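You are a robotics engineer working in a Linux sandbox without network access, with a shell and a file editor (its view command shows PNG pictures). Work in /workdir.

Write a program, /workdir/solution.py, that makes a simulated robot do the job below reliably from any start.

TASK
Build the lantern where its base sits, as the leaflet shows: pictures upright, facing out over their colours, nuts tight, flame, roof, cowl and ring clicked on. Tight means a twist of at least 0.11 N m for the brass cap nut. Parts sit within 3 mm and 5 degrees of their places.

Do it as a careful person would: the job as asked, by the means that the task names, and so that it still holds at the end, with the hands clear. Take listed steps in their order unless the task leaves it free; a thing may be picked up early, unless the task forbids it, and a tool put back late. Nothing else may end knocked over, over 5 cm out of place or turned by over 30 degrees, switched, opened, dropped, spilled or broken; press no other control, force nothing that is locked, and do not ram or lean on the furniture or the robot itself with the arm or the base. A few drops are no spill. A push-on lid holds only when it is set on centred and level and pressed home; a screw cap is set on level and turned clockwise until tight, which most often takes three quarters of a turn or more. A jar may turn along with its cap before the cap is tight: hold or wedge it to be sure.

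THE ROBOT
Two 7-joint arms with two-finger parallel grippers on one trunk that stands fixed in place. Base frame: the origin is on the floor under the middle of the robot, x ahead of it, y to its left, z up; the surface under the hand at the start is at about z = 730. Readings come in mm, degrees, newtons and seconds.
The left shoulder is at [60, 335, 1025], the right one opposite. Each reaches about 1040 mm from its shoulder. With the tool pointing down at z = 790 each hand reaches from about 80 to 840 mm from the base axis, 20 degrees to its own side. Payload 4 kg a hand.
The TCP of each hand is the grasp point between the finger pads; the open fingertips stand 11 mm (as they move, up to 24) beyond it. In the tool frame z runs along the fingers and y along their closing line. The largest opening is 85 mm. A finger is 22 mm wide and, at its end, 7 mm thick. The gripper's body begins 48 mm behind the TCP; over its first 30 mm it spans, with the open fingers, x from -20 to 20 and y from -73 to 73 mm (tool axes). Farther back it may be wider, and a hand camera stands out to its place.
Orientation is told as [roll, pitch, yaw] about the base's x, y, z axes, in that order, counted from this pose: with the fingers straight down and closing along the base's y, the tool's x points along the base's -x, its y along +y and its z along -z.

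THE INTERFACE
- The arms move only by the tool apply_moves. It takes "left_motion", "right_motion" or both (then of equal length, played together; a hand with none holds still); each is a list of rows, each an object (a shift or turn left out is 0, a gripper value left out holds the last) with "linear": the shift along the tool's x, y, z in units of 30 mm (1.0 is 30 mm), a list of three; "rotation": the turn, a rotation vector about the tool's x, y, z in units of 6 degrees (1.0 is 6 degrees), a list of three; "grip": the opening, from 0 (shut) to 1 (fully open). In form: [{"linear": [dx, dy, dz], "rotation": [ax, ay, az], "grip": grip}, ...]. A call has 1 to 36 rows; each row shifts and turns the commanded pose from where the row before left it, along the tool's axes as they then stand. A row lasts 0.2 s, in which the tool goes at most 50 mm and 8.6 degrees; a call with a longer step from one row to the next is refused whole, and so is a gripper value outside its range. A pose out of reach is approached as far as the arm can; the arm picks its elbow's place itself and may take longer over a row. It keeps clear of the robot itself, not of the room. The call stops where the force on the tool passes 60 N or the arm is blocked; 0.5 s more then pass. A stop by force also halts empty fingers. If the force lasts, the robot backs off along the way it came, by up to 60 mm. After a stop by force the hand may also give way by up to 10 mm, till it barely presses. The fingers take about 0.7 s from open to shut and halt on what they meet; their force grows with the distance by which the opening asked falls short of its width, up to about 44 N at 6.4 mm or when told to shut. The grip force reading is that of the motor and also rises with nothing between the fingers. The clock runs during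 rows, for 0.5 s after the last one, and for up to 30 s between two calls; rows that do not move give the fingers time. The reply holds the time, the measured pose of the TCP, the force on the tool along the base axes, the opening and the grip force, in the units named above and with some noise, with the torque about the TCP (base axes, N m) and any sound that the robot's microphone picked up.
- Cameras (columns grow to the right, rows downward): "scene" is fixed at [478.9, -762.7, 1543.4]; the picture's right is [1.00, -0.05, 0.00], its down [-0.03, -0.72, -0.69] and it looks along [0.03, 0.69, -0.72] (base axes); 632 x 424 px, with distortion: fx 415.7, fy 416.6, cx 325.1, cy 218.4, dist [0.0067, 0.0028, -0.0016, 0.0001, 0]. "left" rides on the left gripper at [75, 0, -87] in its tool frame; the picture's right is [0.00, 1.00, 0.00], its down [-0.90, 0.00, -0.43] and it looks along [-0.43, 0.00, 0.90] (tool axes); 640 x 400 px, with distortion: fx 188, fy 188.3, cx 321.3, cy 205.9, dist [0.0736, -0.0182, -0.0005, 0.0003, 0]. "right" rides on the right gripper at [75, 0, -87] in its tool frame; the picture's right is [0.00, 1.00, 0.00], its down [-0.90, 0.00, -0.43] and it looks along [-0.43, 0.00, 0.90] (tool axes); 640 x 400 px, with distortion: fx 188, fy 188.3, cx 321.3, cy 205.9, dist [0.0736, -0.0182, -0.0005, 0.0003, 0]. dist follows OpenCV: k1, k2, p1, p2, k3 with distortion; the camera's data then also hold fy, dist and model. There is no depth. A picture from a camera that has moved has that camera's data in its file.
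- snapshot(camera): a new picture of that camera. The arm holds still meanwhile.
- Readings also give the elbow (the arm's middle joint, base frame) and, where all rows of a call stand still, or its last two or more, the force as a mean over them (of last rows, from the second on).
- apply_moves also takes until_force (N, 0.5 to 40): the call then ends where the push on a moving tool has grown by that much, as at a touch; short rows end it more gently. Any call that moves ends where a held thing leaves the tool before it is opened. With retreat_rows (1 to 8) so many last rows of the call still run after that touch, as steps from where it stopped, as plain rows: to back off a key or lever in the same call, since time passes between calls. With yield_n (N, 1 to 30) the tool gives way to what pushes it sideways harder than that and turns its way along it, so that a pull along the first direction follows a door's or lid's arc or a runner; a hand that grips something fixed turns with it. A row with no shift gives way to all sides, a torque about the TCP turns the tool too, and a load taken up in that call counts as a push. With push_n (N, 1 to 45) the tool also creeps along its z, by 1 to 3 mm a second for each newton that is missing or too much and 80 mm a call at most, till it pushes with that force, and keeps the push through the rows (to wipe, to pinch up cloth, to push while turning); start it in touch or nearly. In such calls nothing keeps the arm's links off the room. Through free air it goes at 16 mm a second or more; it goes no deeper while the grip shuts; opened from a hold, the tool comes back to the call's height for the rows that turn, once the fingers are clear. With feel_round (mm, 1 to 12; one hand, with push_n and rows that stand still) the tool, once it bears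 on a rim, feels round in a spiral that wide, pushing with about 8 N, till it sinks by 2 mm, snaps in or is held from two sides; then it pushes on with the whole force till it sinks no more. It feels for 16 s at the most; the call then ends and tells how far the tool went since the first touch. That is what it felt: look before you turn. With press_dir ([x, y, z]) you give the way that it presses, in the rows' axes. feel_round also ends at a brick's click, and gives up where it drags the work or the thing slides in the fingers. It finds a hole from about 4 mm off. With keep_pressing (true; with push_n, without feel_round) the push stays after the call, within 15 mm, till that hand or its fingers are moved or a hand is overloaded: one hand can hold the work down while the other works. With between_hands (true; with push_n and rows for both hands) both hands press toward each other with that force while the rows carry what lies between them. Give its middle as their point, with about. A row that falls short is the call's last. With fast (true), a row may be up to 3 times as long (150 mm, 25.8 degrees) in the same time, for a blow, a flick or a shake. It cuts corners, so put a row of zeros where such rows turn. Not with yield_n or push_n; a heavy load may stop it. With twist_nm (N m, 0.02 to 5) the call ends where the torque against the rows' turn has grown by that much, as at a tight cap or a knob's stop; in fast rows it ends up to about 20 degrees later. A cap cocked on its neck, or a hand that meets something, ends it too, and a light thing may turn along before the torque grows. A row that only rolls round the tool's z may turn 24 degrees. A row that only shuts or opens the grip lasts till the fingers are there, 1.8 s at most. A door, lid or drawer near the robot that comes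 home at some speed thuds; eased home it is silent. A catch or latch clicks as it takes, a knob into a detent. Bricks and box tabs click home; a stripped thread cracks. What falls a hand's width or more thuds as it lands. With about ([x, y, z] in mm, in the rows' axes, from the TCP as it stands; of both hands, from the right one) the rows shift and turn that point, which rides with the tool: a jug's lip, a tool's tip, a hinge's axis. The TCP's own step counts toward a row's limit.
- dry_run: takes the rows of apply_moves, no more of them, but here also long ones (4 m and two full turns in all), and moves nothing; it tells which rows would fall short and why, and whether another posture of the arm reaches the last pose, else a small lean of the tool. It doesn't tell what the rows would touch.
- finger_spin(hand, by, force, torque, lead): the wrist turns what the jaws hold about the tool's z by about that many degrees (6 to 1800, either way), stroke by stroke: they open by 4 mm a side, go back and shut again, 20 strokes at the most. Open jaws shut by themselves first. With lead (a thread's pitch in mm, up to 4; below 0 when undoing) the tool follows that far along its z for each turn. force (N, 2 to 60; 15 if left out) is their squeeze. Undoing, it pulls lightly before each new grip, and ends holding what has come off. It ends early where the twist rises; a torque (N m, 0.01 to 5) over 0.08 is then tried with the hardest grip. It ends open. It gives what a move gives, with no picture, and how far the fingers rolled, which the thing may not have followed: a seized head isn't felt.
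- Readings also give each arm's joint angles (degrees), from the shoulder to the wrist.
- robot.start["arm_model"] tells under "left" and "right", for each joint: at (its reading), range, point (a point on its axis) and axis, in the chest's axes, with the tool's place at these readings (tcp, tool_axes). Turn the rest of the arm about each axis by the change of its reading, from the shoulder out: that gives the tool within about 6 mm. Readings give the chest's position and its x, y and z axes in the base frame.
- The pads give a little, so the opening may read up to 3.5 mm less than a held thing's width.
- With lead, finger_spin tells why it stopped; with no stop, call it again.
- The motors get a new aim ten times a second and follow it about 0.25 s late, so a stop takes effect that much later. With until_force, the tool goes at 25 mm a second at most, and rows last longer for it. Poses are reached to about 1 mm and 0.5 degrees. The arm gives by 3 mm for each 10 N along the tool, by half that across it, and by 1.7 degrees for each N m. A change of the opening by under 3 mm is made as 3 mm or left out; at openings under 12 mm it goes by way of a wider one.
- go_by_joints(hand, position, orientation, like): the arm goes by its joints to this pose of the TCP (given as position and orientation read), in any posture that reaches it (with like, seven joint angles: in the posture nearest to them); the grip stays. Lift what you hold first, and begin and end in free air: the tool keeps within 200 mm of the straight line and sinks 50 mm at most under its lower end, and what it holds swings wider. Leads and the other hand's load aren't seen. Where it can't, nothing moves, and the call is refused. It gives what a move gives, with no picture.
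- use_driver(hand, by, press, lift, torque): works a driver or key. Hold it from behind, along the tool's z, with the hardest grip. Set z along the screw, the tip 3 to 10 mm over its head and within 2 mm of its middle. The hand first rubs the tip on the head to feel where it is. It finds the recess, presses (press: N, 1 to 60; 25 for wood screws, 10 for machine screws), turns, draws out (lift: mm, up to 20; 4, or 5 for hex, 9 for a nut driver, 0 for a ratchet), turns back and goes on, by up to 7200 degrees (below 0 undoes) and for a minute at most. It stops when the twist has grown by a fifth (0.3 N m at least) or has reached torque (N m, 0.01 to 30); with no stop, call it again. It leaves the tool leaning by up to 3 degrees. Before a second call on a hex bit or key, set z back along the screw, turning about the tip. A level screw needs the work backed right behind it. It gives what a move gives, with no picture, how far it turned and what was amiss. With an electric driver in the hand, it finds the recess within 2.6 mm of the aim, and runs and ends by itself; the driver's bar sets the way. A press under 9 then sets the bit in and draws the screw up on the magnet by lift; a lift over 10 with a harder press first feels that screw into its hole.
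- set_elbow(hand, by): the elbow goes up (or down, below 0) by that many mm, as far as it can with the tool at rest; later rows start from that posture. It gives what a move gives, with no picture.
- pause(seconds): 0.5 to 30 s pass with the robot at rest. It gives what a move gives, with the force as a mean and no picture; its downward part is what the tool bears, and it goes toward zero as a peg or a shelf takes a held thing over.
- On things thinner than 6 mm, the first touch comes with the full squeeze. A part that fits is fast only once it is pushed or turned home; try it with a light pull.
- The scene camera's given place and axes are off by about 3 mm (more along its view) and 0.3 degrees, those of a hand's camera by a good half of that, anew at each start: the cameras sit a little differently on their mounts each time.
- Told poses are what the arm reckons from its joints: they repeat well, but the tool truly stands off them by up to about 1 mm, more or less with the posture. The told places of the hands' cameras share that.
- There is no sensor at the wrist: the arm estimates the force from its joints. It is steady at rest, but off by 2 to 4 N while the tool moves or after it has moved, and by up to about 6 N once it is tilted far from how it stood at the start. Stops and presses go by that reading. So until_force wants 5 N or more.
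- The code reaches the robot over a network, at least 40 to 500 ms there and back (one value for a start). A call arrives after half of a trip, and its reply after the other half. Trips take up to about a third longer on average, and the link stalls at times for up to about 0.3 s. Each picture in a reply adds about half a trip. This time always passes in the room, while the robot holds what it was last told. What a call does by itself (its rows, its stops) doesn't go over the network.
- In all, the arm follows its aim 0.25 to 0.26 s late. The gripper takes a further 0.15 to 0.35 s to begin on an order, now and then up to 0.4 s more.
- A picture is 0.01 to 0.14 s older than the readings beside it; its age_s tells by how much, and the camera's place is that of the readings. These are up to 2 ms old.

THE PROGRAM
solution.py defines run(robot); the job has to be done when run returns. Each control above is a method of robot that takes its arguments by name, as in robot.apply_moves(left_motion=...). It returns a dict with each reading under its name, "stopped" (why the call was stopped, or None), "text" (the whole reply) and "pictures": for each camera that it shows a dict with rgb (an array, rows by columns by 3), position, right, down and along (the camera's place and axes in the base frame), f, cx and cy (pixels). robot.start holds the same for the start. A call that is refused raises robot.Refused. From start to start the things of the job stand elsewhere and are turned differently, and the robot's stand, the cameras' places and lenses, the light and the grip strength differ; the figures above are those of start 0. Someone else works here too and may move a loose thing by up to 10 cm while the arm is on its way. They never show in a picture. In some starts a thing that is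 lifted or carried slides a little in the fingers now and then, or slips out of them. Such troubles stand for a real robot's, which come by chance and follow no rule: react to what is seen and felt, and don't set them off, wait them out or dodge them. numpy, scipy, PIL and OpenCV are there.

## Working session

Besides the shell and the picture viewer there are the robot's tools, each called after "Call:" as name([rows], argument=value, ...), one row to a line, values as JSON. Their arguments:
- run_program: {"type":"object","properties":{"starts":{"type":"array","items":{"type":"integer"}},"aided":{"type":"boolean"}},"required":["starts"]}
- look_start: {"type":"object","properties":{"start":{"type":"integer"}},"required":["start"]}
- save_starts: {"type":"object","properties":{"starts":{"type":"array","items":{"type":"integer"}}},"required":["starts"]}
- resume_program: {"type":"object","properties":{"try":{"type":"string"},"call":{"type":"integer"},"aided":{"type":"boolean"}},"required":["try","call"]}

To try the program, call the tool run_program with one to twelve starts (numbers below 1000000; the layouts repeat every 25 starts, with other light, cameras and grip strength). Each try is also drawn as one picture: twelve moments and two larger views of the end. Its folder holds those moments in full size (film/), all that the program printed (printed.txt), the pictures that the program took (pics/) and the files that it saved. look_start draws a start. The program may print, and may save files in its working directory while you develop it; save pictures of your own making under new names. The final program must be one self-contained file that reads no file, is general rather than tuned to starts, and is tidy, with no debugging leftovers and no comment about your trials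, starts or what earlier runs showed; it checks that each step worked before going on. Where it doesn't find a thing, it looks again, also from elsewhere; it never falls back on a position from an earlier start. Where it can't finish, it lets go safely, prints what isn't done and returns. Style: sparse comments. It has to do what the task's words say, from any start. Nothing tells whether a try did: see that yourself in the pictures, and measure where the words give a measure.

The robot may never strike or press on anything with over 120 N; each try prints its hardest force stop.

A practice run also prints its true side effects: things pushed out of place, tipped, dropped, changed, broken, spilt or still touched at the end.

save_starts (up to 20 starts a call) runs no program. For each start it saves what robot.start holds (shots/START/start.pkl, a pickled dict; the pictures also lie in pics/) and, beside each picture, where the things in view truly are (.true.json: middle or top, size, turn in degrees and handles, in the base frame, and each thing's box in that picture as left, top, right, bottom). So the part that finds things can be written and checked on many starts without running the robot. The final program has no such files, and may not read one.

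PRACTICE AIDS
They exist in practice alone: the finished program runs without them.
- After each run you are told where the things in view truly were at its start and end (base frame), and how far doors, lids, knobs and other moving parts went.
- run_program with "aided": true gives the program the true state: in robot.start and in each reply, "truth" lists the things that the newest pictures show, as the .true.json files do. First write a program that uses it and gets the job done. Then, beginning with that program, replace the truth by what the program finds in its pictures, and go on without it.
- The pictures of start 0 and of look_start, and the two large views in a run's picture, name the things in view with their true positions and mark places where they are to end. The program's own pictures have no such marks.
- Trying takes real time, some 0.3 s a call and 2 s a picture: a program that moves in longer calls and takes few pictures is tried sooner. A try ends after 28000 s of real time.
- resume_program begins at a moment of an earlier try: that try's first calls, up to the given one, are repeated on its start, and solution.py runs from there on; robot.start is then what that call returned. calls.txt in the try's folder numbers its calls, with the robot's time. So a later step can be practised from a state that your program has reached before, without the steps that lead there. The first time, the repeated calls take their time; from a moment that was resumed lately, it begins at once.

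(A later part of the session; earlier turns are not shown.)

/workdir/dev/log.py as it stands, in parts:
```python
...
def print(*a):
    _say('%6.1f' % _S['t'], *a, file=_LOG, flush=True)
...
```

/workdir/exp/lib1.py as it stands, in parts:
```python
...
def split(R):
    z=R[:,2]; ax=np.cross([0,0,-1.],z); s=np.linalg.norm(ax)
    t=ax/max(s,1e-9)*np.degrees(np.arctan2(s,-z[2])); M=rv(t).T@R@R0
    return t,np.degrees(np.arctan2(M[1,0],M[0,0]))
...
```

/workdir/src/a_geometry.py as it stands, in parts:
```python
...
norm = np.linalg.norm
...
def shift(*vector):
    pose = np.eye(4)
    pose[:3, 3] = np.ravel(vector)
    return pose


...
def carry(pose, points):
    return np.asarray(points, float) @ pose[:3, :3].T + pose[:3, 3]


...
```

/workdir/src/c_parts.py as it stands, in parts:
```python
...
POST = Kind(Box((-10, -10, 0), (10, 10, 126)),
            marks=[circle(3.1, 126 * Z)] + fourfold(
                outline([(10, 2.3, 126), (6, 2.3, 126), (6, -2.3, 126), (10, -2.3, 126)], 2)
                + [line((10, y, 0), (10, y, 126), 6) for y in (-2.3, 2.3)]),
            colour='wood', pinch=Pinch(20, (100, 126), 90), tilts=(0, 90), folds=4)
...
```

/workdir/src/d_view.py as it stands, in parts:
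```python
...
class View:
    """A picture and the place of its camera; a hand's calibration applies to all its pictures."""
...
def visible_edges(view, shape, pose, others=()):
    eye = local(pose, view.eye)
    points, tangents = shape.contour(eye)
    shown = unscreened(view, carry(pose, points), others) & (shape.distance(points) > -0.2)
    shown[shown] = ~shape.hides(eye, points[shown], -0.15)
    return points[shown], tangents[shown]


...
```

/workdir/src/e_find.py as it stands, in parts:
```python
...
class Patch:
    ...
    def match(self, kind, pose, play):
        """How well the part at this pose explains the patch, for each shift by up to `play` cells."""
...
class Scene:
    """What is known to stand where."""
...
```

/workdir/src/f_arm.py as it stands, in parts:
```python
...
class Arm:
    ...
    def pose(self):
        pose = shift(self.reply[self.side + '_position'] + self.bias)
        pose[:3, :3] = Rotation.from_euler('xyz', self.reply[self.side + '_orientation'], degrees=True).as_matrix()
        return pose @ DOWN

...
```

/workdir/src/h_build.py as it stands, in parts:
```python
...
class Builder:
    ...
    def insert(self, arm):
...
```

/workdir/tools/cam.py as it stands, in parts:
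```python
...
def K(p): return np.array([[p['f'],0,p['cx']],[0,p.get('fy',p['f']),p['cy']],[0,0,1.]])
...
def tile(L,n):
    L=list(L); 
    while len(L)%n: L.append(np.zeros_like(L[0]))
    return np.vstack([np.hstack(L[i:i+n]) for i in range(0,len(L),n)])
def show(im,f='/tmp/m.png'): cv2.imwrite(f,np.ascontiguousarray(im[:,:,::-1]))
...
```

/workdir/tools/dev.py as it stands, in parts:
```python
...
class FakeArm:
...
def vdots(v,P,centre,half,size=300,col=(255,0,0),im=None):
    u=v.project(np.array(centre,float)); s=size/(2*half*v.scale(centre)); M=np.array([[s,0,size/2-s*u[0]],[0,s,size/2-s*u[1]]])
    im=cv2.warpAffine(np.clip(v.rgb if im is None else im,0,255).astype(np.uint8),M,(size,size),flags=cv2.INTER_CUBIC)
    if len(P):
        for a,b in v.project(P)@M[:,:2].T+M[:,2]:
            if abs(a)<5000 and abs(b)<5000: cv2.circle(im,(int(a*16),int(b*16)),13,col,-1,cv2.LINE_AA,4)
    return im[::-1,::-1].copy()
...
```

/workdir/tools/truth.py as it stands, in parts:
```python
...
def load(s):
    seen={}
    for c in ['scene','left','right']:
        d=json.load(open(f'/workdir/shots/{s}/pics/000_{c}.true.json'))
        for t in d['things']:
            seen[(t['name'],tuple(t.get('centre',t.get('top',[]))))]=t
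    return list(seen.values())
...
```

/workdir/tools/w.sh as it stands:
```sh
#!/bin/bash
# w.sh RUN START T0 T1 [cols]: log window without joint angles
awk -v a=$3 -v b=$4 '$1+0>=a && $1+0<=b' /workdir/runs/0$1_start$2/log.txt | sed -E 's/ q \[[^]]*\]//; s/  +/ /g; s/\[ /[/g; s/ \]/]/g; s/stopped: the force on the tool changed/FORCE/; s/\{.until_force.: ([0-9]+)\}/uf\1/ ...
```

```bash
cd /workdir && cat >> tools/dev.py <<'E'
KINDS={k:v for k,v in globals().items() if isinstance(v,Kind)}
def rview(run,s,n,pose=None):
    d=pickle.load(open(f'/workdir/runs/{run:03d}_start{s}/v/{n}.pkl','rb')); a=FakeArm()
    a.pose,a.gap,a.bias,a.mount,a.grey,a.side=d['pose'],d['gap'],d['bias'],d['mount'],d['grey'],d['side']
    if 'survey' in d['tag']:
        fs=sorted(glob.glob(f'/workdir/runs/{run:03d}_start{s}/v/*.pkl'),key=lambda f:int(f.split('/')[-1][:-4]))
        e=next(e for e in (pickle.load(open(f,'rb')) for f in fs[n:]) if e['side']==a.side and 'survey' not in e['tag'])
        a.pose=shift(e['bias']-a.bias)@a.pose; a.bias,a.mount,a.grey=e['bias'],e['mount'],e['grey']; d['site']=e['site']
    p=dict(d['picture']); p['rgb']=cv2.imdecode(p['rgb'],1); v=View(p,a); v.d=d; v.n=n; v.truth=d['truth']
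    if pose is not None: v.offset=pose[:3,3]-v.pose[:3,3]
    return v
def rscene(v):
    sc=Scene(v.d['site'])
    for p,a,b in zip(sc.parts,v.d['poses'],v.d['seats']): p.pose,p.seat=a,b
    return sc
def rfits(run,s):
    f=open(f'/workdir/runs/{run:03d}_start{s}/fits.pkl','rb'); out=[]
    try:
        while True: out.append(pickle.load(f))
    except EOFError: return out
def label(im,t):
    im=np.ascontiguousarray(im); cv2.putText(im,t,(3,13),0,0.45,(0,0,0),3); cv2.putText(im,t,(3,13),0,0.45,(255,255,0),1); return im
E
cat > tools/sv.py <<'E'
"""sv.py RUN START:VIEW[:KIND] ... : the fit that used this view, drawn in all its views"""
import sys; sys.path.insert(0,'/workdir/tools')
from dev import *
run=int(sys.argv[1]); L=[]; size=int(os.environ.get('S',300))
for a in sys.argv[2:]:
    s,n,*k=a.split(':'); s,n=int(s),int(n)
    kind,vs,p0,(pose,sup),tag=[f for f in rfits(run,s) if n in [m for m,_ in f[1]] and (not k or f[0]==k[0])][-1]
    for m,vp in vs:
        v=rview(run,s,m,vp); K=KINDS[kind]; c=carry(pose,K.centre); half=K.radius*1.5
        if 'sight' in tag and K.radius>60: c=carry(pose,(0,0,0 if not k else 120)); half=32 if K is POST else 80
        L.append(label(vdots(v,carry(pose,visible_edges(v,K,pose)[0]),c,half,size),f'{s}:{m} {kind} {sup:.2f}'))
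show(tile(L,int(os.environ.get('N',4))))
E
grep -h "fit POST" runs/013_start0/log.txt | awk '$1>2925' | head -3 | cut -c1-60; grep -h "fit PANEL" runs/013_start11/log.txt | awk '$1>3050' | head -3 | cut -c1-60
```

```text
2925.1   fit POST [459] sup 0.53 d [-1.2  0.3 -0. ] rot [-0.
2946.8   fit POST [460, 461] sup 0.18 d [-1.6  0.  -1.6] rot
2971.9   fit POST [462, 463] sup 0.17 d [-1.7 -0.2 -0.4] rot
3053.2   fit PANEL [464] sup 0.75 d [-0.6 -0.   0. ] rot [ 0
3073.2   fit PANEL [465, 466] sup 0.69 d [ 0.7 -0.2  1.2] ro
3098.0   fit PANEL [467, 468] sup 0.65 d [-0.4 -1.1 -0.5] ro
```

```bash
cd /workdir && cat > tools/slides.py <<'E'
import sys,re,glob,numpy as np
for f in sorted(glob.glob(f'/workdir/runs/0{sys.argv[1]}_start*/log.txt')):
    out=[];cur=None
    for l in open(f):
        m=re.match(r' *([\d.]+) (PICKED|SIGHT|LOWERED) (\w+).*TRUE-est \[(.*?)\] tilt (\d+)/([\d.]+)',l)
        if m:
            e=np.array(m[4].split(),float)
            if m[2]=='PICKED': cur=[m[1],m[3],[]]; out.append(cur)
            if cur and len(cur[2])<3: cur[2].append((m[2][0],e,int(m[5])-float(m[6])))
    print(f.split('/')[-2],len(out))
    for t,n,es in out:
        if any(2.2<np.linalg.norm(e)<40 or abs(a)>3 for _,e,a in es): print('  ',t,n,*['%s%s%.0f'%(k,np.round(e).astype(int),a) for k,e,a in es])
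E
python tools/slides.py 13; grep -h -B3 "left the tool" runs/013_start{2,8,11,23}/log.txt | sed -E 's/ q \[[^]]*\]//; s/ M \[[^]]*\]//; s/  +/ /g' | cut -c1-200; cat > /tmp/t1.py <<'E'
import sys; sys.path.insert(0,'/workdir/tools')
from dev import *
L=[]
for n in (452,453,456,459):
    v=rview(13,0,n); L.append(label(v.rgb.astype(np.uint8)[::-1,::-1],str(n))); print(n,[(t['centre'],t['tilt']) for t in v.truth if 'post' in t['name']])
show(tile(L,2))
E
python /tmp/t1.py
```

```text
013_start0 19
   347.1 battery P[-1  0  0]-2 S[0 0 0]1 L[ 0 -1  1]3
   2817.4 post P[ 0 -1  0]-0 S[ 2 -1  1]-0 L[0 0 0]-0
   2937.2 post P[  2  -1 -17]-0 S[  4   4 -19]5 L[  5   7 -19]8
   4150.3 roof P[3 0 1]0
013_start11 18
   3064.9 leaf P[0 1 0]-0 S[0 0 0]-0 L[ 1  1 -4]-0
013_start2 18
   2451.2 cap P[0 0 0]-0 S[0 1 0]-0 L[ 1  0 -3]-1
   2552.4 cap P[-126  167   66]93 S[-246 -104  -51]93 L[-246 -105  -39]93
   2824.8 cap P[ 0  0 -1]-0 S[ 1  0 -1]-0 L[-1  0 -3]2
013_start23 17
   3558.0 cap P[163   1 114]-88 S[   0 -109  -10]-0 L[   0 -110    0]-0
013_start8 18
   165.6 candle P[0 0 0]-0 S[ 0 -1  0]-0 L[ 2 -1  1]-0
   1658.3 post P[1 0 2]-0 S[1 0 2]-0 L[2 0 1]-0
   1713.2 post P[1 0 1]-0 S[2 0 2]-0 L[ 0 -1  0]-0
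   1769.2 post P[1 0 2]-0 S[0 0 2]-0 L[ 1 -2  1]-0
   1830.0 post P[2 1 2]-0 S[1 1 1]-0 L[ 1  0 -1]-0
   3078.3 cap P[-77  81 -51]30 S[-234  116 -159]-0 L[-235  115 -152]-0
   3344.5 cap P[ 0  0 -1]-1 S[-1 -1 -2]1 L[ 1 -1  2]26
452 [([760.0, 310.0, 802.0], 0), ([760.0, 250.0, 802.0], 0), ([760.0, 190.0, 802.0], 0), ([760.0, 130.0, 802.0], 0)]
453 [([760.0, 310.0, 802.0], 0), ([760.0, 250.0, 802.0], 0), ([760.0, 190.0, 802.0], 0), ([761.0, 130.0, 802.0], 0)]
456 [([760.0, 310.0, 802.0], 0), ([760.0, 250.0, 802.0], 0), ([716.0, 30.0, 814.0], 0), ([761.0, 130.0, 802.0], 0)]
459 [([760.0, 310.0, 802.0], 0), ([606.0, -81.0, 814.0], 0), ([715.0, 29.0, 814.0], 0), ([761.0, 130.0, 802.0], 0)]
```

View /tmp/m.png

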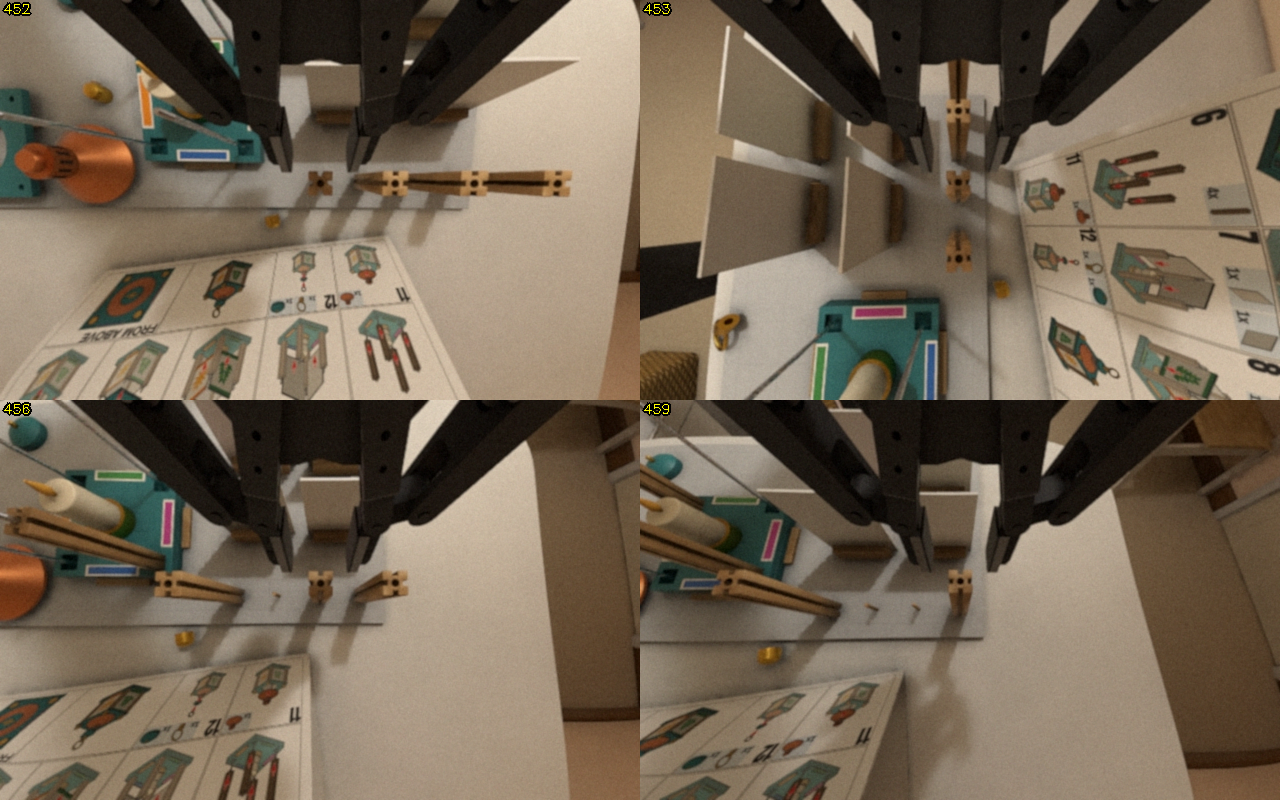

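```bash
cd /workdir && cat > tools/moved.py <<'E'
"""moments when things that were seen at rest changed place (from the truth saved with each view)"""
import sys,pickle,glob,numpy as np
run=int(sys.argv[1]); names=sys.argv[2].split(',')
for s in sys.argv[3:]:
    last={}; print('start',s)
    for f in sorted(glob.glob(f'/workdir/runs/{run:03d}_start{s}/v/*.pkl'),key=lambda f:int(f.split('/')[-1][:-4])):
        d=pickle.load(open(f,'rb'))
        for t in d['truth'] or []:
            if any(n in t['name'] for n in names):
                o=last.get(t['name'])
                if o and (np.linalg.norm(np.subtract(o[0],t['centre']))>1.8): print('  ',t['name'],o[1],'->',d['time'],f.split('/')[-1],o[0],t['centre'],t['tilt'])
                last[t['name']]=(t['centre'],d['time'])
E
python tools/moved.py 13 base,board,frame 0 8 11 23 | cut -c1-120; grep -B3 -A1 "left the tool" runs/009_start0/log.txt | cut -c1-170;  tools/w.sh 13 0 3968 3980 250; tools/w.sh 13 8 3345 3372 200 | grep -v "insert 2"
```

```text
start 0
   top frame 3602.7 -> 3624.7 501.pkl [715.0, -311.0, 755.0] [661.0, -26.0, 905.0] 0
   top frame 3624.7 -> 3649.5 503.pkl [661.0, -26.0, 905.0] [660.0, -25.0, 881.0] 0
   top frame 3989.6 -> 4000.2 523.pkl [661.0, -25.0, 881.0] [683.0, -55.0, 881.0] 0
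   top frame 4023.7 -> 4042.6 529.pkl [684.0, -56.0, 881.0] [709.0, -67.0, 881.0] 0
   top frame 4042.6 -> 4046.4 530.pkl [709.0, -67.0, 881.0] [711.0, -57.0, 885.0] 4
   top frame 4046.4 -> 4070.1 531.pkl [711.0, -57.0, 885.0] [738.0, -70.0, 898.0] 28
   top frame 4070.1 -> 4073.9 532.pkl [738.0, -70.0, 898.0] [730.0, -49.0, 895.0] 42
   top frame 4073.9 -> 4081.1 533.pkl [730.0, -49.0, 895.0] [673.0, -93.0, 908.0] 31
   top frame 4081.1 -> 4104.9 534.pkl [673.0, -93.0, 908.0] [676.0, -197.0, 898.0] 25
   top frame 4104.9 -> 4110.4 535.pkl [676.0, -197.0, 898.0] [706.0, -127.0, 892.0] 11
   top frame 4110.4 -> 4115.1 536.pkl [706.0, -127.0, 892.0] [708.0, -125.0, 891.0] 10
   top frame 4115.1 -> 4135.6 537.pkl [708.0, -125.0, 891.0] [699.0, -114.0, 895.0] 15
start 8
   top frame 2989.7 -> 3014.2 475.pkl [715.0, -360.0, 755.0] [658.0, -74.0, 904.0] 0
   top frame 3014.2 -> 3043.2 477.pkl [658.0, -74.0, 903.0] [660.0, -75.0, 881.0] 0
   top frame 3281.2 -> 3285.2 490.pkl [660.0, -75.0, 881.0] [650.0, -69.0, 881.0] 0
   top frame 3584.3 -> 3620.2 510.pkl [649.0, -68.0, 881.0] [652.0, -71.0, 881.0] 0
   top frame 3620.2 -> 3652.0 512.pkl [652.0, -71.0, 881.0] [651.0, -69.0, 881.0] 0
   top frame 3652.0 -> 3685.6 514.pkl [651.0, -69.0, 881.0] [652.0, -71.0, 881.0] 0
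   top frame 3685.6 -> 3721.9 516.pkl [652.0, -71.0, 881.0] [652.0, -69.0, 881.0] 0
   top frame 3721.9 -> 3758.1 518.pkl [652.0, -69.0, 881.0] [650.0, -71.0, 881.0] 0
   top frame 3758.1 -> 3794.5 520.pkl [650.0, -71.0, 881.0] [651.0, -69.0, 881.0] 0
   top frame 4066.9 -> 4104.6 538.pkl [652.0, -69.0, 881.0] [650.0, -69.0, 881.0] 0
   top frame 4176.6 -> 4235.1 544.pkl [651.0, -70.0, 881.0] [651.0, -68.0, 881.0] 0
   top frame 4478.6 -> 4512.3 562.pkl [651.0, -67.0, 881.0] [652.0, -70.0, 881.0] 0
   top frame 4512.3 -> 4571.6 564.pkl [652.0, -70.0, 881.0] [651.0, -68.0, 881.0] 0
   top frame 4674.3 -> 4714.5 574.pkl [652.0, -68.0, 881.0] [650.0, -68.0, 881.0] 0
   top frame 5294.8 -> 5351.7 610.pkl [652.0, -67.0, 881.0] [679.0, -98.0, 889.0] 5
start 11
   top frame 3905.3 -> 3925.7 656.pkl [715.0, -310.0, 755.0] [660.0, -25.0, 905.0] 0
   top frame 3925.7 -> 3960.8 658.pkl [660.0, -25.0, 905.0] [659.0, -26.0, 881.0] 0
   top frame 4956.1 -> 4958.8 822.pkl [661.0, -25.0, 881.0] [659.0, -26.0, 884.0] 2
start 23
   top frame 3209.9 -> 3230.8 582.pkl [715.0, -410.0, 755.0] [660.0, -126.0, 905.0] 0
   top frame 3230.8 -> 3253.3 584.pkl [660.0, -126.0, 905.0] [661.0, -124.0, 881.0] 0
   top frame 3675.8 -> 3713.3 614.pkl [661.0, -124.0, 881.0] [659.0, -125.0, 881.0] 0
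   top frame 3754.6 -> 3758.1 622.pkl [659.0, -125.0, 881.0] [659.0, -126.0, 884.0] 2
   top frame 3900.2 -> 3903.0 664.pkl [659.0, -127.0, 884.0] [445.0, -127.0, 799.0] 98
go [ 502.5 -314.7  766.7] right -> [501.9, -314.6, 766.8] [0.1, 59.7, -56.1] F [-1.8, 1.1, -4.2] g 54.0 0.1 154.7 72 []
go [ 502.5 -314.7  766.7] right -> [502.9, -314.2, 766.8] [0.1, 59.8, -56.6] F [-1.2, 0.0, -4.1] g 54.0 0.1 155.9 73 []
grip 0 right -> [503.1, -314.4, 766.9] [0.3, 59.9, -56.4] F [-1.7, -0.3, -0.8] g 38.0 43.4 157.9 77 []
  reset go [ 502.5 -314.7  826.7] right -> [503.0, -314.5, 824.2] [0.2, 59.6, -56.6] F [-1.2, 0.4, -4.5] g 23.6 1.9 159.3 80 ['stopped in row 4 (right hand): the held thi
go [ 503.  -314.5  875. ] right -> [503.0, -314.6, 875.1] [0.0, 59.6, -56.8] F [-1.3, 0.2, -3.1] g 0.0 36.0 160.6 82 []
3969.5 l tighten 7 {'twist_nm': 0.16} [605.4 -79.9 909.6] [-0.2 0. 155.] F [0.1 0.7 -0.4] g 20.8 16.8 stopped in row 4 (left hand): the torque grew by the amount asked; the commanded pose is now the measured one
3971.1 l tighten 4 [605.4 -79.9 909.6] [-0.2 0. 155.1] F [0.1 0.6 -0.4] g 20.8 17.4
3972.6 l tighten 1 [605.4 -79.9 909.6] [-0.2 0. 155.] F [0. 0.8 -0.4] g 28.8 0.0
3974.2 l tighten 4 [605.4 -79.9 909.6] [-0.2 0. 155.] F [0. 0.8 -0.4] g 28.8 0.1
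3975.7 l tighten 3 [604.6 -80.2 944.6] [-0.2 0. 155.] F [-1.2 1.5 -1.4] g 28.8 0.1
3975.7 DONE cap nut real 5068 TRUE-est [-0.1 -0.1 5.] tilt 0/0.0 yaw -164.0
3979.6 l move 11 [787.2 136.1 820.7] [-0.9 21.3 119.8] F [-4.7 2.1 3.9] g 85.6 0.2 stops so far: 1 stopped in row 11 (left hand): the arm was blocked (hand on something outside); the commanded pose is now the measured one
3979.6 Trouble: the left arm was held up.
3348.5 r move 11 [603.4 -129.4 932.5] [0.2 0.3 150.1] F [-0.6 0.6 -3.5] g 20.5 46.5
3353.1 l post_helper 17 [603.1 -24.8 920.9] [-0.1 40.3 89.8] F [-0.3 0.2 0.5] g 85.1 0.0
3355.3 fit NUT [496, 497] sup 0.41 d [-1.2 0.7 -0.8] rot [1.3 2.2 -0.] -> [602.8 -128.6 899.4] t2.3@-25 off [0.1 0.1 0.] [-0.3 -0. -0.1]
3355.3 SIGHT cap nut part [603.9 -129.4 900.3] t0.4@116 seat [604.3 -129.5 889.] t0.0@0 yaw -29.9/-30.0 TRUE-est [-0.9 -0.6 -2.] tilt 1/0.4 yaw 90.0
3366.1 r lower 7 uf7 [605.5 -130.7 918.9] [-0.2 2.6 150.] F [-2.3 -2. 9.2] g 20.5 46.6
3367.4 r lower 2 uf7 [606.6 -131.1 916.6] [-0.4 2.7 150.] F [-1.9 -3. 12.7] g 20.1 46.6
3369.2 r lower 4 uf7 [608.4 -131.6 913.] [-0.5 2.8 150.] F [-0.8 -2.6 14.1] g 20.1 46.5
3369.2 LOWERED cap nut proud -0.3 TRUE-est [0.6 -0.7 1.5] tilt 27/0.5 yaw 80.0
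3371.0 r release 1 [608.5 -131.8 912.5] [-0.5 2.8 150.] F [-1.4 0.9 -2.8] g 30.8 0.0
```

```bash
cd /workdir && wc -l src/*.py dev/*.py && cat src/a_geometry.py src/b_hand.py src/c_parts.py
```

```text
  259 src/a_geometry.py
   50 src/b_hand.py
  131 src/c_parts.py
  174 src/d_view.py
  239 src/e_find.py
  172 src/f_arm.py
  202 src/g_plan.py
  365 src/h_build.py
  101 dev/log.py
 1693 total
"""Builds the printed lantern with two arms and their hand cameras. Units: mm, degrees, N."""
import functools
import itertools

import cv2
import numpy as np
from scipy import ndimage
from scipy.spatial import cKDTree
from scipy.spatial.transform import Rotation

X, Y, Z = np.eye(3)
norm = np.linalg.norm


# ---------------------------------------------------------------- poses

def turn(vector):
    """Pose of a rotation given as a rotation vector in degrees."""
    pose = np.eye(4)
    pose[:3, :3] = cv2.Rodrigues(np.radians(np.asarray(vector, float)))[0]
    return pose


def shift(*vector):
    pose = np.eye(4)
    pose[:3, 3] = np.ravel(vector)
    return pose


def inverse(pose):
    result = np.eye(4)
    result[:3, :3] = pose[:3, :3].T
    result[:3, 3] = -pose[:3, 3] @ pose[:3, :3]
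    return result


def carry(pose, points):
    return np.asarray(points, float) @ pose[:3, :3].T + pose[:3, 3]


def local(pose, points):
    return (np.asarray(points, float) - pose[:3, 3]) @ pose[:3, :3]


def rotation_vector(pose):
    return np.degrees(Rotation.from_matrix(pose[:3, :3]).as_rotvec())


def nudge(step):
    return shift(step[:3]) @ turn(step[3:])


def apart(a, b):
    """Distance and angle between two poses."""
    cosine = (np.sum(a[:3, :3] * b[:3, :3]) - 1) / 2
    return norm(a[:3, 3] - b[:3, 3]), np.degrees(np.arccos(np.clip(cosine, -1, 1)))


def unit(vector):
    return vector / np.maximum(norm(vector, axis=-1, keepdims=True), 1e-9)


def angle(a, b):
    return np.degrees(np.arccos(np.clip(unit(a) @ unit(b), -1, 1)))


def swing(a, b):
    """Rotation vector of the shortest turn from direction a to direction b."""
    axis = np.cross(a, b)
    if norm(axis) < 1e-9:
        axis = np.cross(a, X if abs(unit(a)[0]) < 0.9 else Y)
    return unit(axis) * angle(a, b)


def bearing(vector):
    return np.degrees(np.arctan2(vector[1], vector[0]))


def towards(degrees):
    return np.array([np.cos(np.radians(degrees)), np.sin(np.radians(degrees)), 0.0])


def spaced(a, b, step):
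    """Middles of equal pieces, about `step` long, of the stretch from a to b."""
    a, b = np.asarray(a, float), np.asarray(b, float)
    count = max(1, int(round(norm(b - a) / step)))
    return a + np.multiply.outer((np.arange(count) + 0.5) / count, b - a)


# ---------------------------------------------------------------- shapes

def join(pieces):
    pieces = [(np.zeros((0, 3)), np.zeros((0, 3)))] + list(pieces)
    return np.vstack([p for p, _ in pieces]), np.vstack([t for _, t in pieces])


def line(a, b, step=2.5):
    """Points and tangents along a straight edge."""
    points = spaced(a, b, step)
    return points, np.tile(unit(np.subtract(b, a)), (len(points), 1))


def circle(radius, centre, step=2.5):
    arcs = np.linspace(0, 2 * np.pi, 4 * max(3, int(np.pi * radius / step / 2)), endpoint=False)
    cos, sin = np.cos(arcs), np.sin(arcs)
    return radius * np.c_[cos, sin, 0 * cos] + centre, np.c_[-sin, cos, 0 * cos]


class Box:
    def __init__(self, low, high, pose=np.eye(4)):
        self.half = np.abs(np.subtract(high, low)) / 2
        self.pose = pose @ shift(np.add(low, high) / 2)
        self.hulls = [carry(self.pose, list(itertools.product(*zip(-self.half, self.half))))]

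    def distance(self, points):
        beyond = np.abs(local(self.pose, points)) - self.half
        return norm(np.maximum(beyond, 0), axis=-1) + np.minimum(beyond.max(-1), 0)

    def contour(self, eye):
        edges = []
        for axis, a, b in itertools.product(range(3), (-1, 1), (-1, 1)):
            ends = [carry(self.pose, np.roll([end, a, b], axis) * self.half) for end in (-1, 1)]
            edges.append(line(*ends, 4))
        return join(edges)

    def surface(self, step):
        ticks = [np.linspace(-h, h, int(np.ceil(2 * h / step)) + 1) for h in self.half]
        grid = np.stack(np.meshgrid(*ticks), -1).reshape(-1, 3)
        return carry(self.pose, grid[(np.abs(grid) > self.half - 1e-6).any(1)])


class Lathe:
    """Solid of revolution about z with a closed, counter-clockwise (radius, height) profile."""

    def __init__(self, profile, pose=np.eye(4), smooth=()):
        self.corners, self.pose, self.smooth = np.array(profile, float), pose, smooth
        self.sides = [(a, b) for a, b in zip(self.corners, np.roll(self.corners, -1, 0)) if a[0] + b[0] > 0]
        self.hulls = [carry(pose, join(circle(r, z * Z, 6) for r, z in side)[0])
                      for side in self.sides if side[1][1] > side[0][1]]

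    def distance(self, points):
        points = local(self.pose, points)
        r, z = np.hypot(points[..., 0], points[..., 1]), points[..., 2]
        nearest, inside = np.full(r.shape, np.inf), np.zeros(r.shape, bool)
        for a, b in self.sides:
            (dr, dz), pr, pz = b - a, r - a[0], z - a[1]
            along = np.clip((pr * dr + pz * dz) / (dr * dr + dz * dz), 0, 1)
            nearest = np.minimum(nearest, np.hypot(pr - along * dr, pz - along * dz))
            if dz:
                inside ^= ((a[1] > z) != (b[1] > z)) & (pr < pz * dr / dz)
        return np.where(inside, -nearest, nearest)

    def contour(self, eye):
        eye = local(self.pose, eye)
        reach, facing = max(np.hypot(*eye[:2]), 1e-6), bearing(eye)
        slopes = np.roll(self.corners, -1, 0) - self.corners
        edges = []
        for i, (r, z) in enumerate(self.corners):
            if r:
                points, tangents = circle(r, z * Z, 2)
                out = points[:, :2] @ eye[:2] / r - r
                before, after = (dz * out > dr * (eye[2] - z) for dr, dz in slopes[[i - 1, i]])
                shows = before ^ after if i in self.smooth else before | after
                edges.append((points[shows], tangents[shows]))
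        for a, b in self.sides:
            dr, dz = b - a
            grazing = (a[0] + dr / dz * (eye[2] - a[1])) / reach if dz else np.inf
            if abs(grazing) < 1:
                for sign in (-1, 1):
                    out = towards(facing + sign * np.degrees(np.arccos(grazing)))
                    edges.append(line(a[0] * out + a[1] * Z, b[0] * out + b[1] * Z, 1.8))
        points, tangents = join(edges)
        return carry(self.pose, points), tangents @ self.pose[:3, :3].T

    def surface(self, step):
        rings = [c for a, b in self.sides for c in np.linspace(a, b, int(norm(b - a) / step) + 1, endpoint=False)]
        return carry(self.pose, join(circle(r, z * Z, step) for r, z in rings + [self.corners[-1]])[0])


class Plate(Box):
    """Box with a round hole along z."""

    def __init__(self, low, high, hole):
        super().__init__(low, high)
        self.hole = hole

    def distance(self, points):
        return np.maximum(super().distance(points), self.hole - norm(local(self.pose, points)[..., :2], axis=-1))

    def rims(self, step):
        return [circle(self.hole, self.pose[:3, 3] + side * self.half[2] * Z, step) for side in (-1, 1)]

    def contour(self, eye):
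        return join([super().contour(eye)] + self.rims(4))

    def surface(self, step):
        points = super().surface(step)
        return np.vstack([points[self.distance(points) < 0.01], join(self.rims(step))[0]])


class Hoop:
    """Round wire bent to a circle about z."""

    def __init__(self, radius, wire, pose):
        self.radius, self.wire, self.pose = radius, wire, pose
        cuts = [carry(pose, [(radius + wire * r) * towards(a) + wire * z * Z for r, z, _ in circle(1, 0 * Z)[0][::2]])
                for a in range(0, 361, 15)]
        self.hulls = [np.vstack(pair) for pair in zip(cuts, cuts[1:])]

    def distance(self, points):
        points = local(self.pose, points)
        return np.hypot(np.hypot(points[..., 0], points[..., 1]) - self.radius, points[..., 2]) - self.wire

    def contour(self, eye):
        core, tangents = circle(self.radius, 0 * Z)
        core, tangents = carry(self.pose, core), tangents @ self.pose[:3, :3].T
        out = self.wire * unit(np.cross(tangents, core - eye))
        return join([(core + out, tangents), (core - out, tangents)])

    def surface(self, step):
        return np.vstack([hull[:len(hull) // 2] for hull in self.hulls])


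class Shape:
    """Union of solids, with further edges that show on their faces."""

    def __init__(self, *solids, marks=()):
        self.solids, self.marks = solids, join(marks)
        self.hulls = [hull for solid in solids for hull in solid.hulls]
        self.corners = np.vstack(self.hulls)
        self.centre = (self.corners.min(0) + self.corners.max(0)) / 2
        self.radius = norm(self.corners - self.centre, axis=1).max()

    def distance(self, points):
        return np.min([solid.distance(points) for solid in self.solids], 0)

    def contour(self, eye):
        return join([solid.contour(eye) for solid in self.solids] + [self.marks])

    def points(self):
        return np.vstack([solid.surface(5 if self.radius < 150 else 14) for solid in self.solids])

    def hides(self, eye, points, margin):
        """Which sight lines from the points to the eye come nearer to the shape than `margin`."""
        span, ways = norm(eye - points, axis=1), unit(eye - points)
        closest = np.sum((self.centre - points) * ways, 1)
        miss = norm(points + closest[:, None] * ways - self.centre, axis=1)
        chord = np.sqrt(np.maximum((self.radius + 3) ** 2 - miss ** 2, 0))
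        gone, end = np.maximum(closest - chord, 1.0), np.minimum(closest + chord, span)
        hidden = np.zeros(len(points), bool)
        for _ in range(60):
            live = np.flatnonzero(~hidden & (gone < end))
            if not len(live):
                break
            room = self.distance(points[live] + gone[live, None] * ways[live]) - margin
            hidden[live] = room < 0
            gone[live] += np.maximum(room, 0.6 + 0.03 * gone[live])
        return hidden


# ---------------------------------------------------------------- the hand

FULL_GAP = 85.0
CAMERA_AT = np.array([75.0, 0.0, -87.0])
DOWN = np.diag([-1.0, 1.0, -1.0, 1.0])
PAD_EDGES = join(line(np.multiply(a, (1, side, 1)), np.multiply(b, (1, side, 1)), step) for side in (-1, 1)
                 for a, b, step in [((-11, 42.6, -20), (-11, 42.6, 5), 3), ((-8, 42.6, 11), (7, 42.6, 11), 3),
                                    ((8.5, 44.5, 10), (8.5, 48, 10), 0.5)])


def fingertip(gap):
    """How far the fingertips stand beyond the TCP at this opening."""
    return np.sqrt(57.15 ** 2 - (gap / 2 - 4.9) ** 2) - 33.0


def link(a, b, half_width, half_thickness):
    dy, dz = np.subtract(b, a)
    pose = shift(0, *a) @ turn(X * np.degrees(np.arctan2(-dy, dz)))
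    return Box((-half_width, -half_thickness, -4), (half_width, half_thickness, np.hypot(dy, dz) + 4.5), pose)


@functools.lru_cache(None)
def finger_shape(gap):
    tip, half = fingertip(gap), gap / 2
    closing = np.radians(41.1) - np.arcsin((half - 4.9) / 57.15)
    knee = np.array([30.6 + 31.7 * np.cos(closing - 0.12), -83.5 + 31.7 * np.sin(closing - 0.12)])
    solids = [Box((-16, -20, -70), (16, 20, -48)), Box((-21, -40, -100), (21, 40, -58))]
    for s in (-1, 1):
        solids += [Box((-11, s * half, tip - 38), (11, s * (half + 7.5), tip)),
                   Box((-7.5, s * (half + 2), tip - 45), (7.5, s * (half + 13.5), tip - 8)),
                   link((s * (half + 8), tip - 45), (s * (half + 25), tip - 51), 13.5, 6.5),
                   link((s * 13, -77), (s * (half + 7.8), tip - 45), 19.5, 6.5),
                   link(knee * (s, 1), (s * (half + 25), tip - 51), 13.5, 6.5),
                   link((s * 30.6, -83.5), knee * (s, 1), 13.5, 7)]
    return Shape(*solids)


WRIST_BOXES = (Box((-41, -41, -160), (41, 41, -98)),
               Box((-46, -46, -350), (46, 46, -160)),
               Box((-60, -18, -125), (-36, 18, -84)),
               Box((40, -47, -192), (86, 47, -133)),
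               Box((35, -12, -122), (70, 12, -100)),
               Box((-18, -18, -30), (18, 18, 1), shift(CAMERA_AT) @ turn(-25.5 * Y)))


@functools.lru_cache(None)
def hand_shape(gap):
    return Shape(*finger_shape(gap).solids, *WRIST_BOXES)


# ---------------------------------------------------------------- the kit
# Places are told from the middle of the base's top, with x towards the blue mark.

QUARTERS = [turn(90 * k * Z) for k in range(4)]
TABLE, BOARD = -29.0, -20.0
BOARD_LOW, BOARD_HIGH = np.array([-200.0, -370.0]), np.array([140.0, 370.0])
ROD, ROD_TOP, THREAD, PITCH = 55.0, 136.5, 5.3, 0.8
CORNERS = [(ROD, -ROD), (ROD, ROD), (-ROD, -ROD), (-ROD, ROD)]


def fourfold(edges):
    points, tangents = join(edges)
    return [(carry(quarter, points), carry(quarter, tangents)) for quarter in QUARTERS]


def outline(corners, step):
    return [line(a, b, step) for a, b in zip(corners, corners[1:])]


def cylinder(radius, low, high, x=0, y=0):
    return Lathe([(0, low), (radius, low), (radius, high), (0, high)], shift(x, y, 0))


class Pinch:
    """Where the fingers find a part `width` wide: along the `span` of each stance's z, every `spin` degrees."""

    def __init__(self, width, span, spin=15, stances=(np.eye(4),)):
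        self.width, self.span, self.stances = width, span, stances
        self.spins = [turn(degrees * Z) for degrees in range(0, 360, spin)]


class Kind(Shape):
    """A sort of part with its foot at z = 0. It looks the same `folds` times about z and can rest at the `tilts`."""

    def __init__(self, *solids, colour, pinch, tilts, folds=24, pinch_lying=None, plain=(), marks=()):
        super().__init__(*solids, *plain, marks=marks)
        self.colour, self.coloured, self.tilts, self.folds = colour, Shape(*solids), tilts, folds
        self.pinch, self.pinch_lying, self.width = pinch, pinch_lying or pinch, pinch.width
        self.repeats = [turn(360 / folds * k * Z) for k in range(folds)]


CUP = Kind(Lathe([(0, 0), (24, 0), (24, 23), (19.5, 23), (19.5, 4), (0, 4)]),
           colour='brass', pinch=Pinch(48, (0, 23)), tilts=(0, 90, 180))
BODY = Kind(Lathe([(0, 0), (19, 0), (19, 40), (13.3, 40), (13.3, 4), (0, 4)]),
            colour='cream', pinch=Pinch(38, (0, 40)), tilts=(0, 90, 180))
BATTERY = Kind(cylinder(13, 0, 34.5), plain=[cylinder(13, 34.5, 48.5), cylinder(4, 48, 50)],
               colour='blue', pinch=Pinch(26, (0, 48.5)), tilts=(0, 90))
FLAME = Kind(Lathe([(13.3, 0), (19, 0), (19, 23), (0, 23), (0, 17), (13.3, 17)]),
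             plain=[Lathe([(0, 22), (3.2, 22), (3.2, 26), (5.7, 32), (0.6, 47), (0, 47)], smooth=(2, 3, 4))],
             colour='cream', pinch=Pinch(38, (0, 23)), tilts=(0, 90, 128))
POST = Kind(Box((-10, -10, 0), (10, 10, 126)),
            marks=[circle(3.1, 126 * Z)] + fourfold(
                outline([(10, 2.3, 126), (6, 2.3, 126), (6, -2.3, 126), (10, -2.3, 126)], 2)
                + [line((10, y, 0), (10, y, 126), 6) for y in (-2.3, 2.3)]),
            colour='wood', pinch=Pinch(20, (100, 126), 90), tilts=(0, 90), folds=4)
PANEL = Kind(Box((-48, -1.5, 0), (48, 1.5, 116)), colour='cream', tilts=(0,), folds=1,
             pinch=Pinch(3, (86, 116), 180, [shift(x * X) for x in (0, -10, 10, -20, 20)]))
FRAME = Kind(Plate((-68, -68, 0), (68, 68, 8), 42), marks=fourfold([circle(3.5, (ROD, ROD, 8))]),
             colour='teal', pinch=Pinch(27, (0, 8), 90, [shift(y * Y) for y in (-54.5, 54.5)]), tilts=(0,), folds=4)
NUT = Kind(Lathe([(2.7, 0), (10.4, 0), (10.4, 12.7), (8.3, 16.3), (4.5, 18.7), (0, 19.5), (0, 11), (2.7, 11)],
                 smooth=(3, 4)),
           colour='brass', pinch=Pinch(20.8, (0, 12.7)), tilts=(0, 90, 180))
ROOF = Kind(Lathe([(0, 0), (41.5, 0), (41.5, 7.5), (52, 7.5), (52, 10), (19, 39.5), (19, 61), (12, 61), (12, 68.5),
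                   (0, 68.5)]),
            colour='copper', pinch=Pinch(38, (40, 61)), tilts=(0, 123))
COWL = Kind(Lathe([(12.3, 0), (25, 0), (25, 10), (19.4, 15.5), (9, 19.5), (0, 20), (0, 8), (12.3, 8)], smooth=(3, 4)),
            plain=[cylinder(3.2, 19, 28)], colour='teal', pinch=Pinch(50, (0, 10)), tilts=(0, 141))
RING = Kind(Lathe([(3.4, 0), (8.5, 0), (8.5, 17), (0, 17), (0, 9), (3.4, 9)]),
            Hoop(18.5, 2.3, shift(35 * Z) @ turn(90 * X)), colour='brass', tilts=(0, 95), folds=2,
            pinch=Pinch(17, (0, 17), 180), pinch_lying=Pinch(41.6, (31, 39), 180, [turn(90 * Z)]))

BASE = Shape(Box((-74, -74, BOARD), (74, 74, -8)), Plate((-74, -74, -12), (74, 74, 0), 24.5))
BASE_BORDERS = join(fourfold([line((59.9, -28, 0.65), (59.9, 28, 0.65), 4)]
                             + [line((63, y, 0.65), (69, y, 0.65), 2) for y in (-31.55, 31.55)]))
BASE_EDGES = join(fourfold([line((74, 38 * s, 0), (74, 70 * s, 0), 4) for s in (-1, 1)]))
RODS = [Shape(cylinder(2.5, -8, ROD_TOP, x, y)) for x, y in CORNERS]
RACKS = [shift(x, y, BOARD) @ turn(90 * Z) for x in (-100, 5) for y in (190, 305)]
JIG = ([BASE, *RODS, Shape(cylinder(3, BOARD, BOARD + 9, -35, -135))]
       + [Shape(Box((74, -30, BOARD), (83, 30, -8), quarter)) for quarter in QUARTERS]
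       + [Shape(Box((x - 6, -370, BOARD), (x + 6, -200, -8))) for x in (30, 80)]
       + [Shape(*(Box((-40, 2.5 * side, 0), (40, 14 * side, 18), rack) for side in (-1, 1))) for rack in RACKS])
MARKS = ('blue', 'magenta', 'green', 'orange')


class Thing:
    def __init__(self, shape, pose=None):
        self.shape, self.pose = shape, pose

    @property
    def centre(self):
        return carry(self.pose, self.shape.centre)

    def hides(self, eye, points, margin):
        return self.shape.hides(local(self.pose, eye), local(self.pose, points), margin)


class Part(Thing):
    """It first meets its mates `entry` above its seat, and ends with its lowest `sunk` out of the fingers' reach."""

    def __init__(self, name, kind, seat, entry, sunk=0, mates=(), clicks=False, stand=None, mark=None):
        super().__init__(kind, stand)
        self.name, self.seat, self.entry, self.sunk = name, seat, entry, sunk
        self.mates, self.clicks, self.mark = list(mates), clicks, mark
        self.placed = self.done = False
        self.origin, self.detours = None, 0


def leaflet(site):
    """The parts in the order of the leaflet's steps."""
    def at(*place):
        return site @ shift(*place)

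    cup = Part('candle cup', CUP, at(0, 0, -8), 8, sunk=8)
    body = Part('candle body', BODY, at(0, 0, -4), 19, sunk=19, mates=[cup])
    battery = Part('battery', BATTERY, at(0, 0, 0), 36, sunk=36, mates=[body])
    flame = Part('flame top', FLAME, at(0, 0, 36), 14, mates=[battery, body], clicks=True)
    posts = [Part('post', POST, at(x, y, -8), ROD_TOP + 8, stand=at(100, 155 + 60 * k, BOARD))
             for k, (x, y) in enumerate(CORNERS)]
    panels = []
    for picture, mark in ('flower', 'magenta'), ('wave', 'blue'), ('sun', 'orange'), ('leaf', 'green'):
        seat = site @ QUARTERS[MARKS.index(mark)] @ shift(ROD * X) @ turn(-90 * Z)
        beside = [post for post in posts if apart(post.seat, seat)[0] < 70]
        panels.append(Part(picture + ' panel', PANEL, seat, 118, mates=beside, mark=mark))
    frame = Part('top frame', FRAME, at(0, 0, 118), ROD_TOP - 118, sunk=-11, stand=at(55, -285, -8))
    nuts = [Part('cap nut', NUT, at(x, y, 126 + THREAD), ROD_TOP - 126 - THREAD, sunk=-4) for x, y in CORNERS]
    roof = Part('roof', ROOF, at(0, 0, 118.5), 7.5, mates=[frame], clicks=True)
    cowl = Part('cowl', COWL, at(0, 0, 179.5), 7.5, mates=[roof], clicks=True)
    ring = Part('ring', RING, at(0, 0, 199.5) @ turn(90 * Z), 8, mates=[cowl], clicks=True)
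    return [cup, body, battery, flame, *posts, *panels, frame, *nuts, roof, cowl, ring]
```

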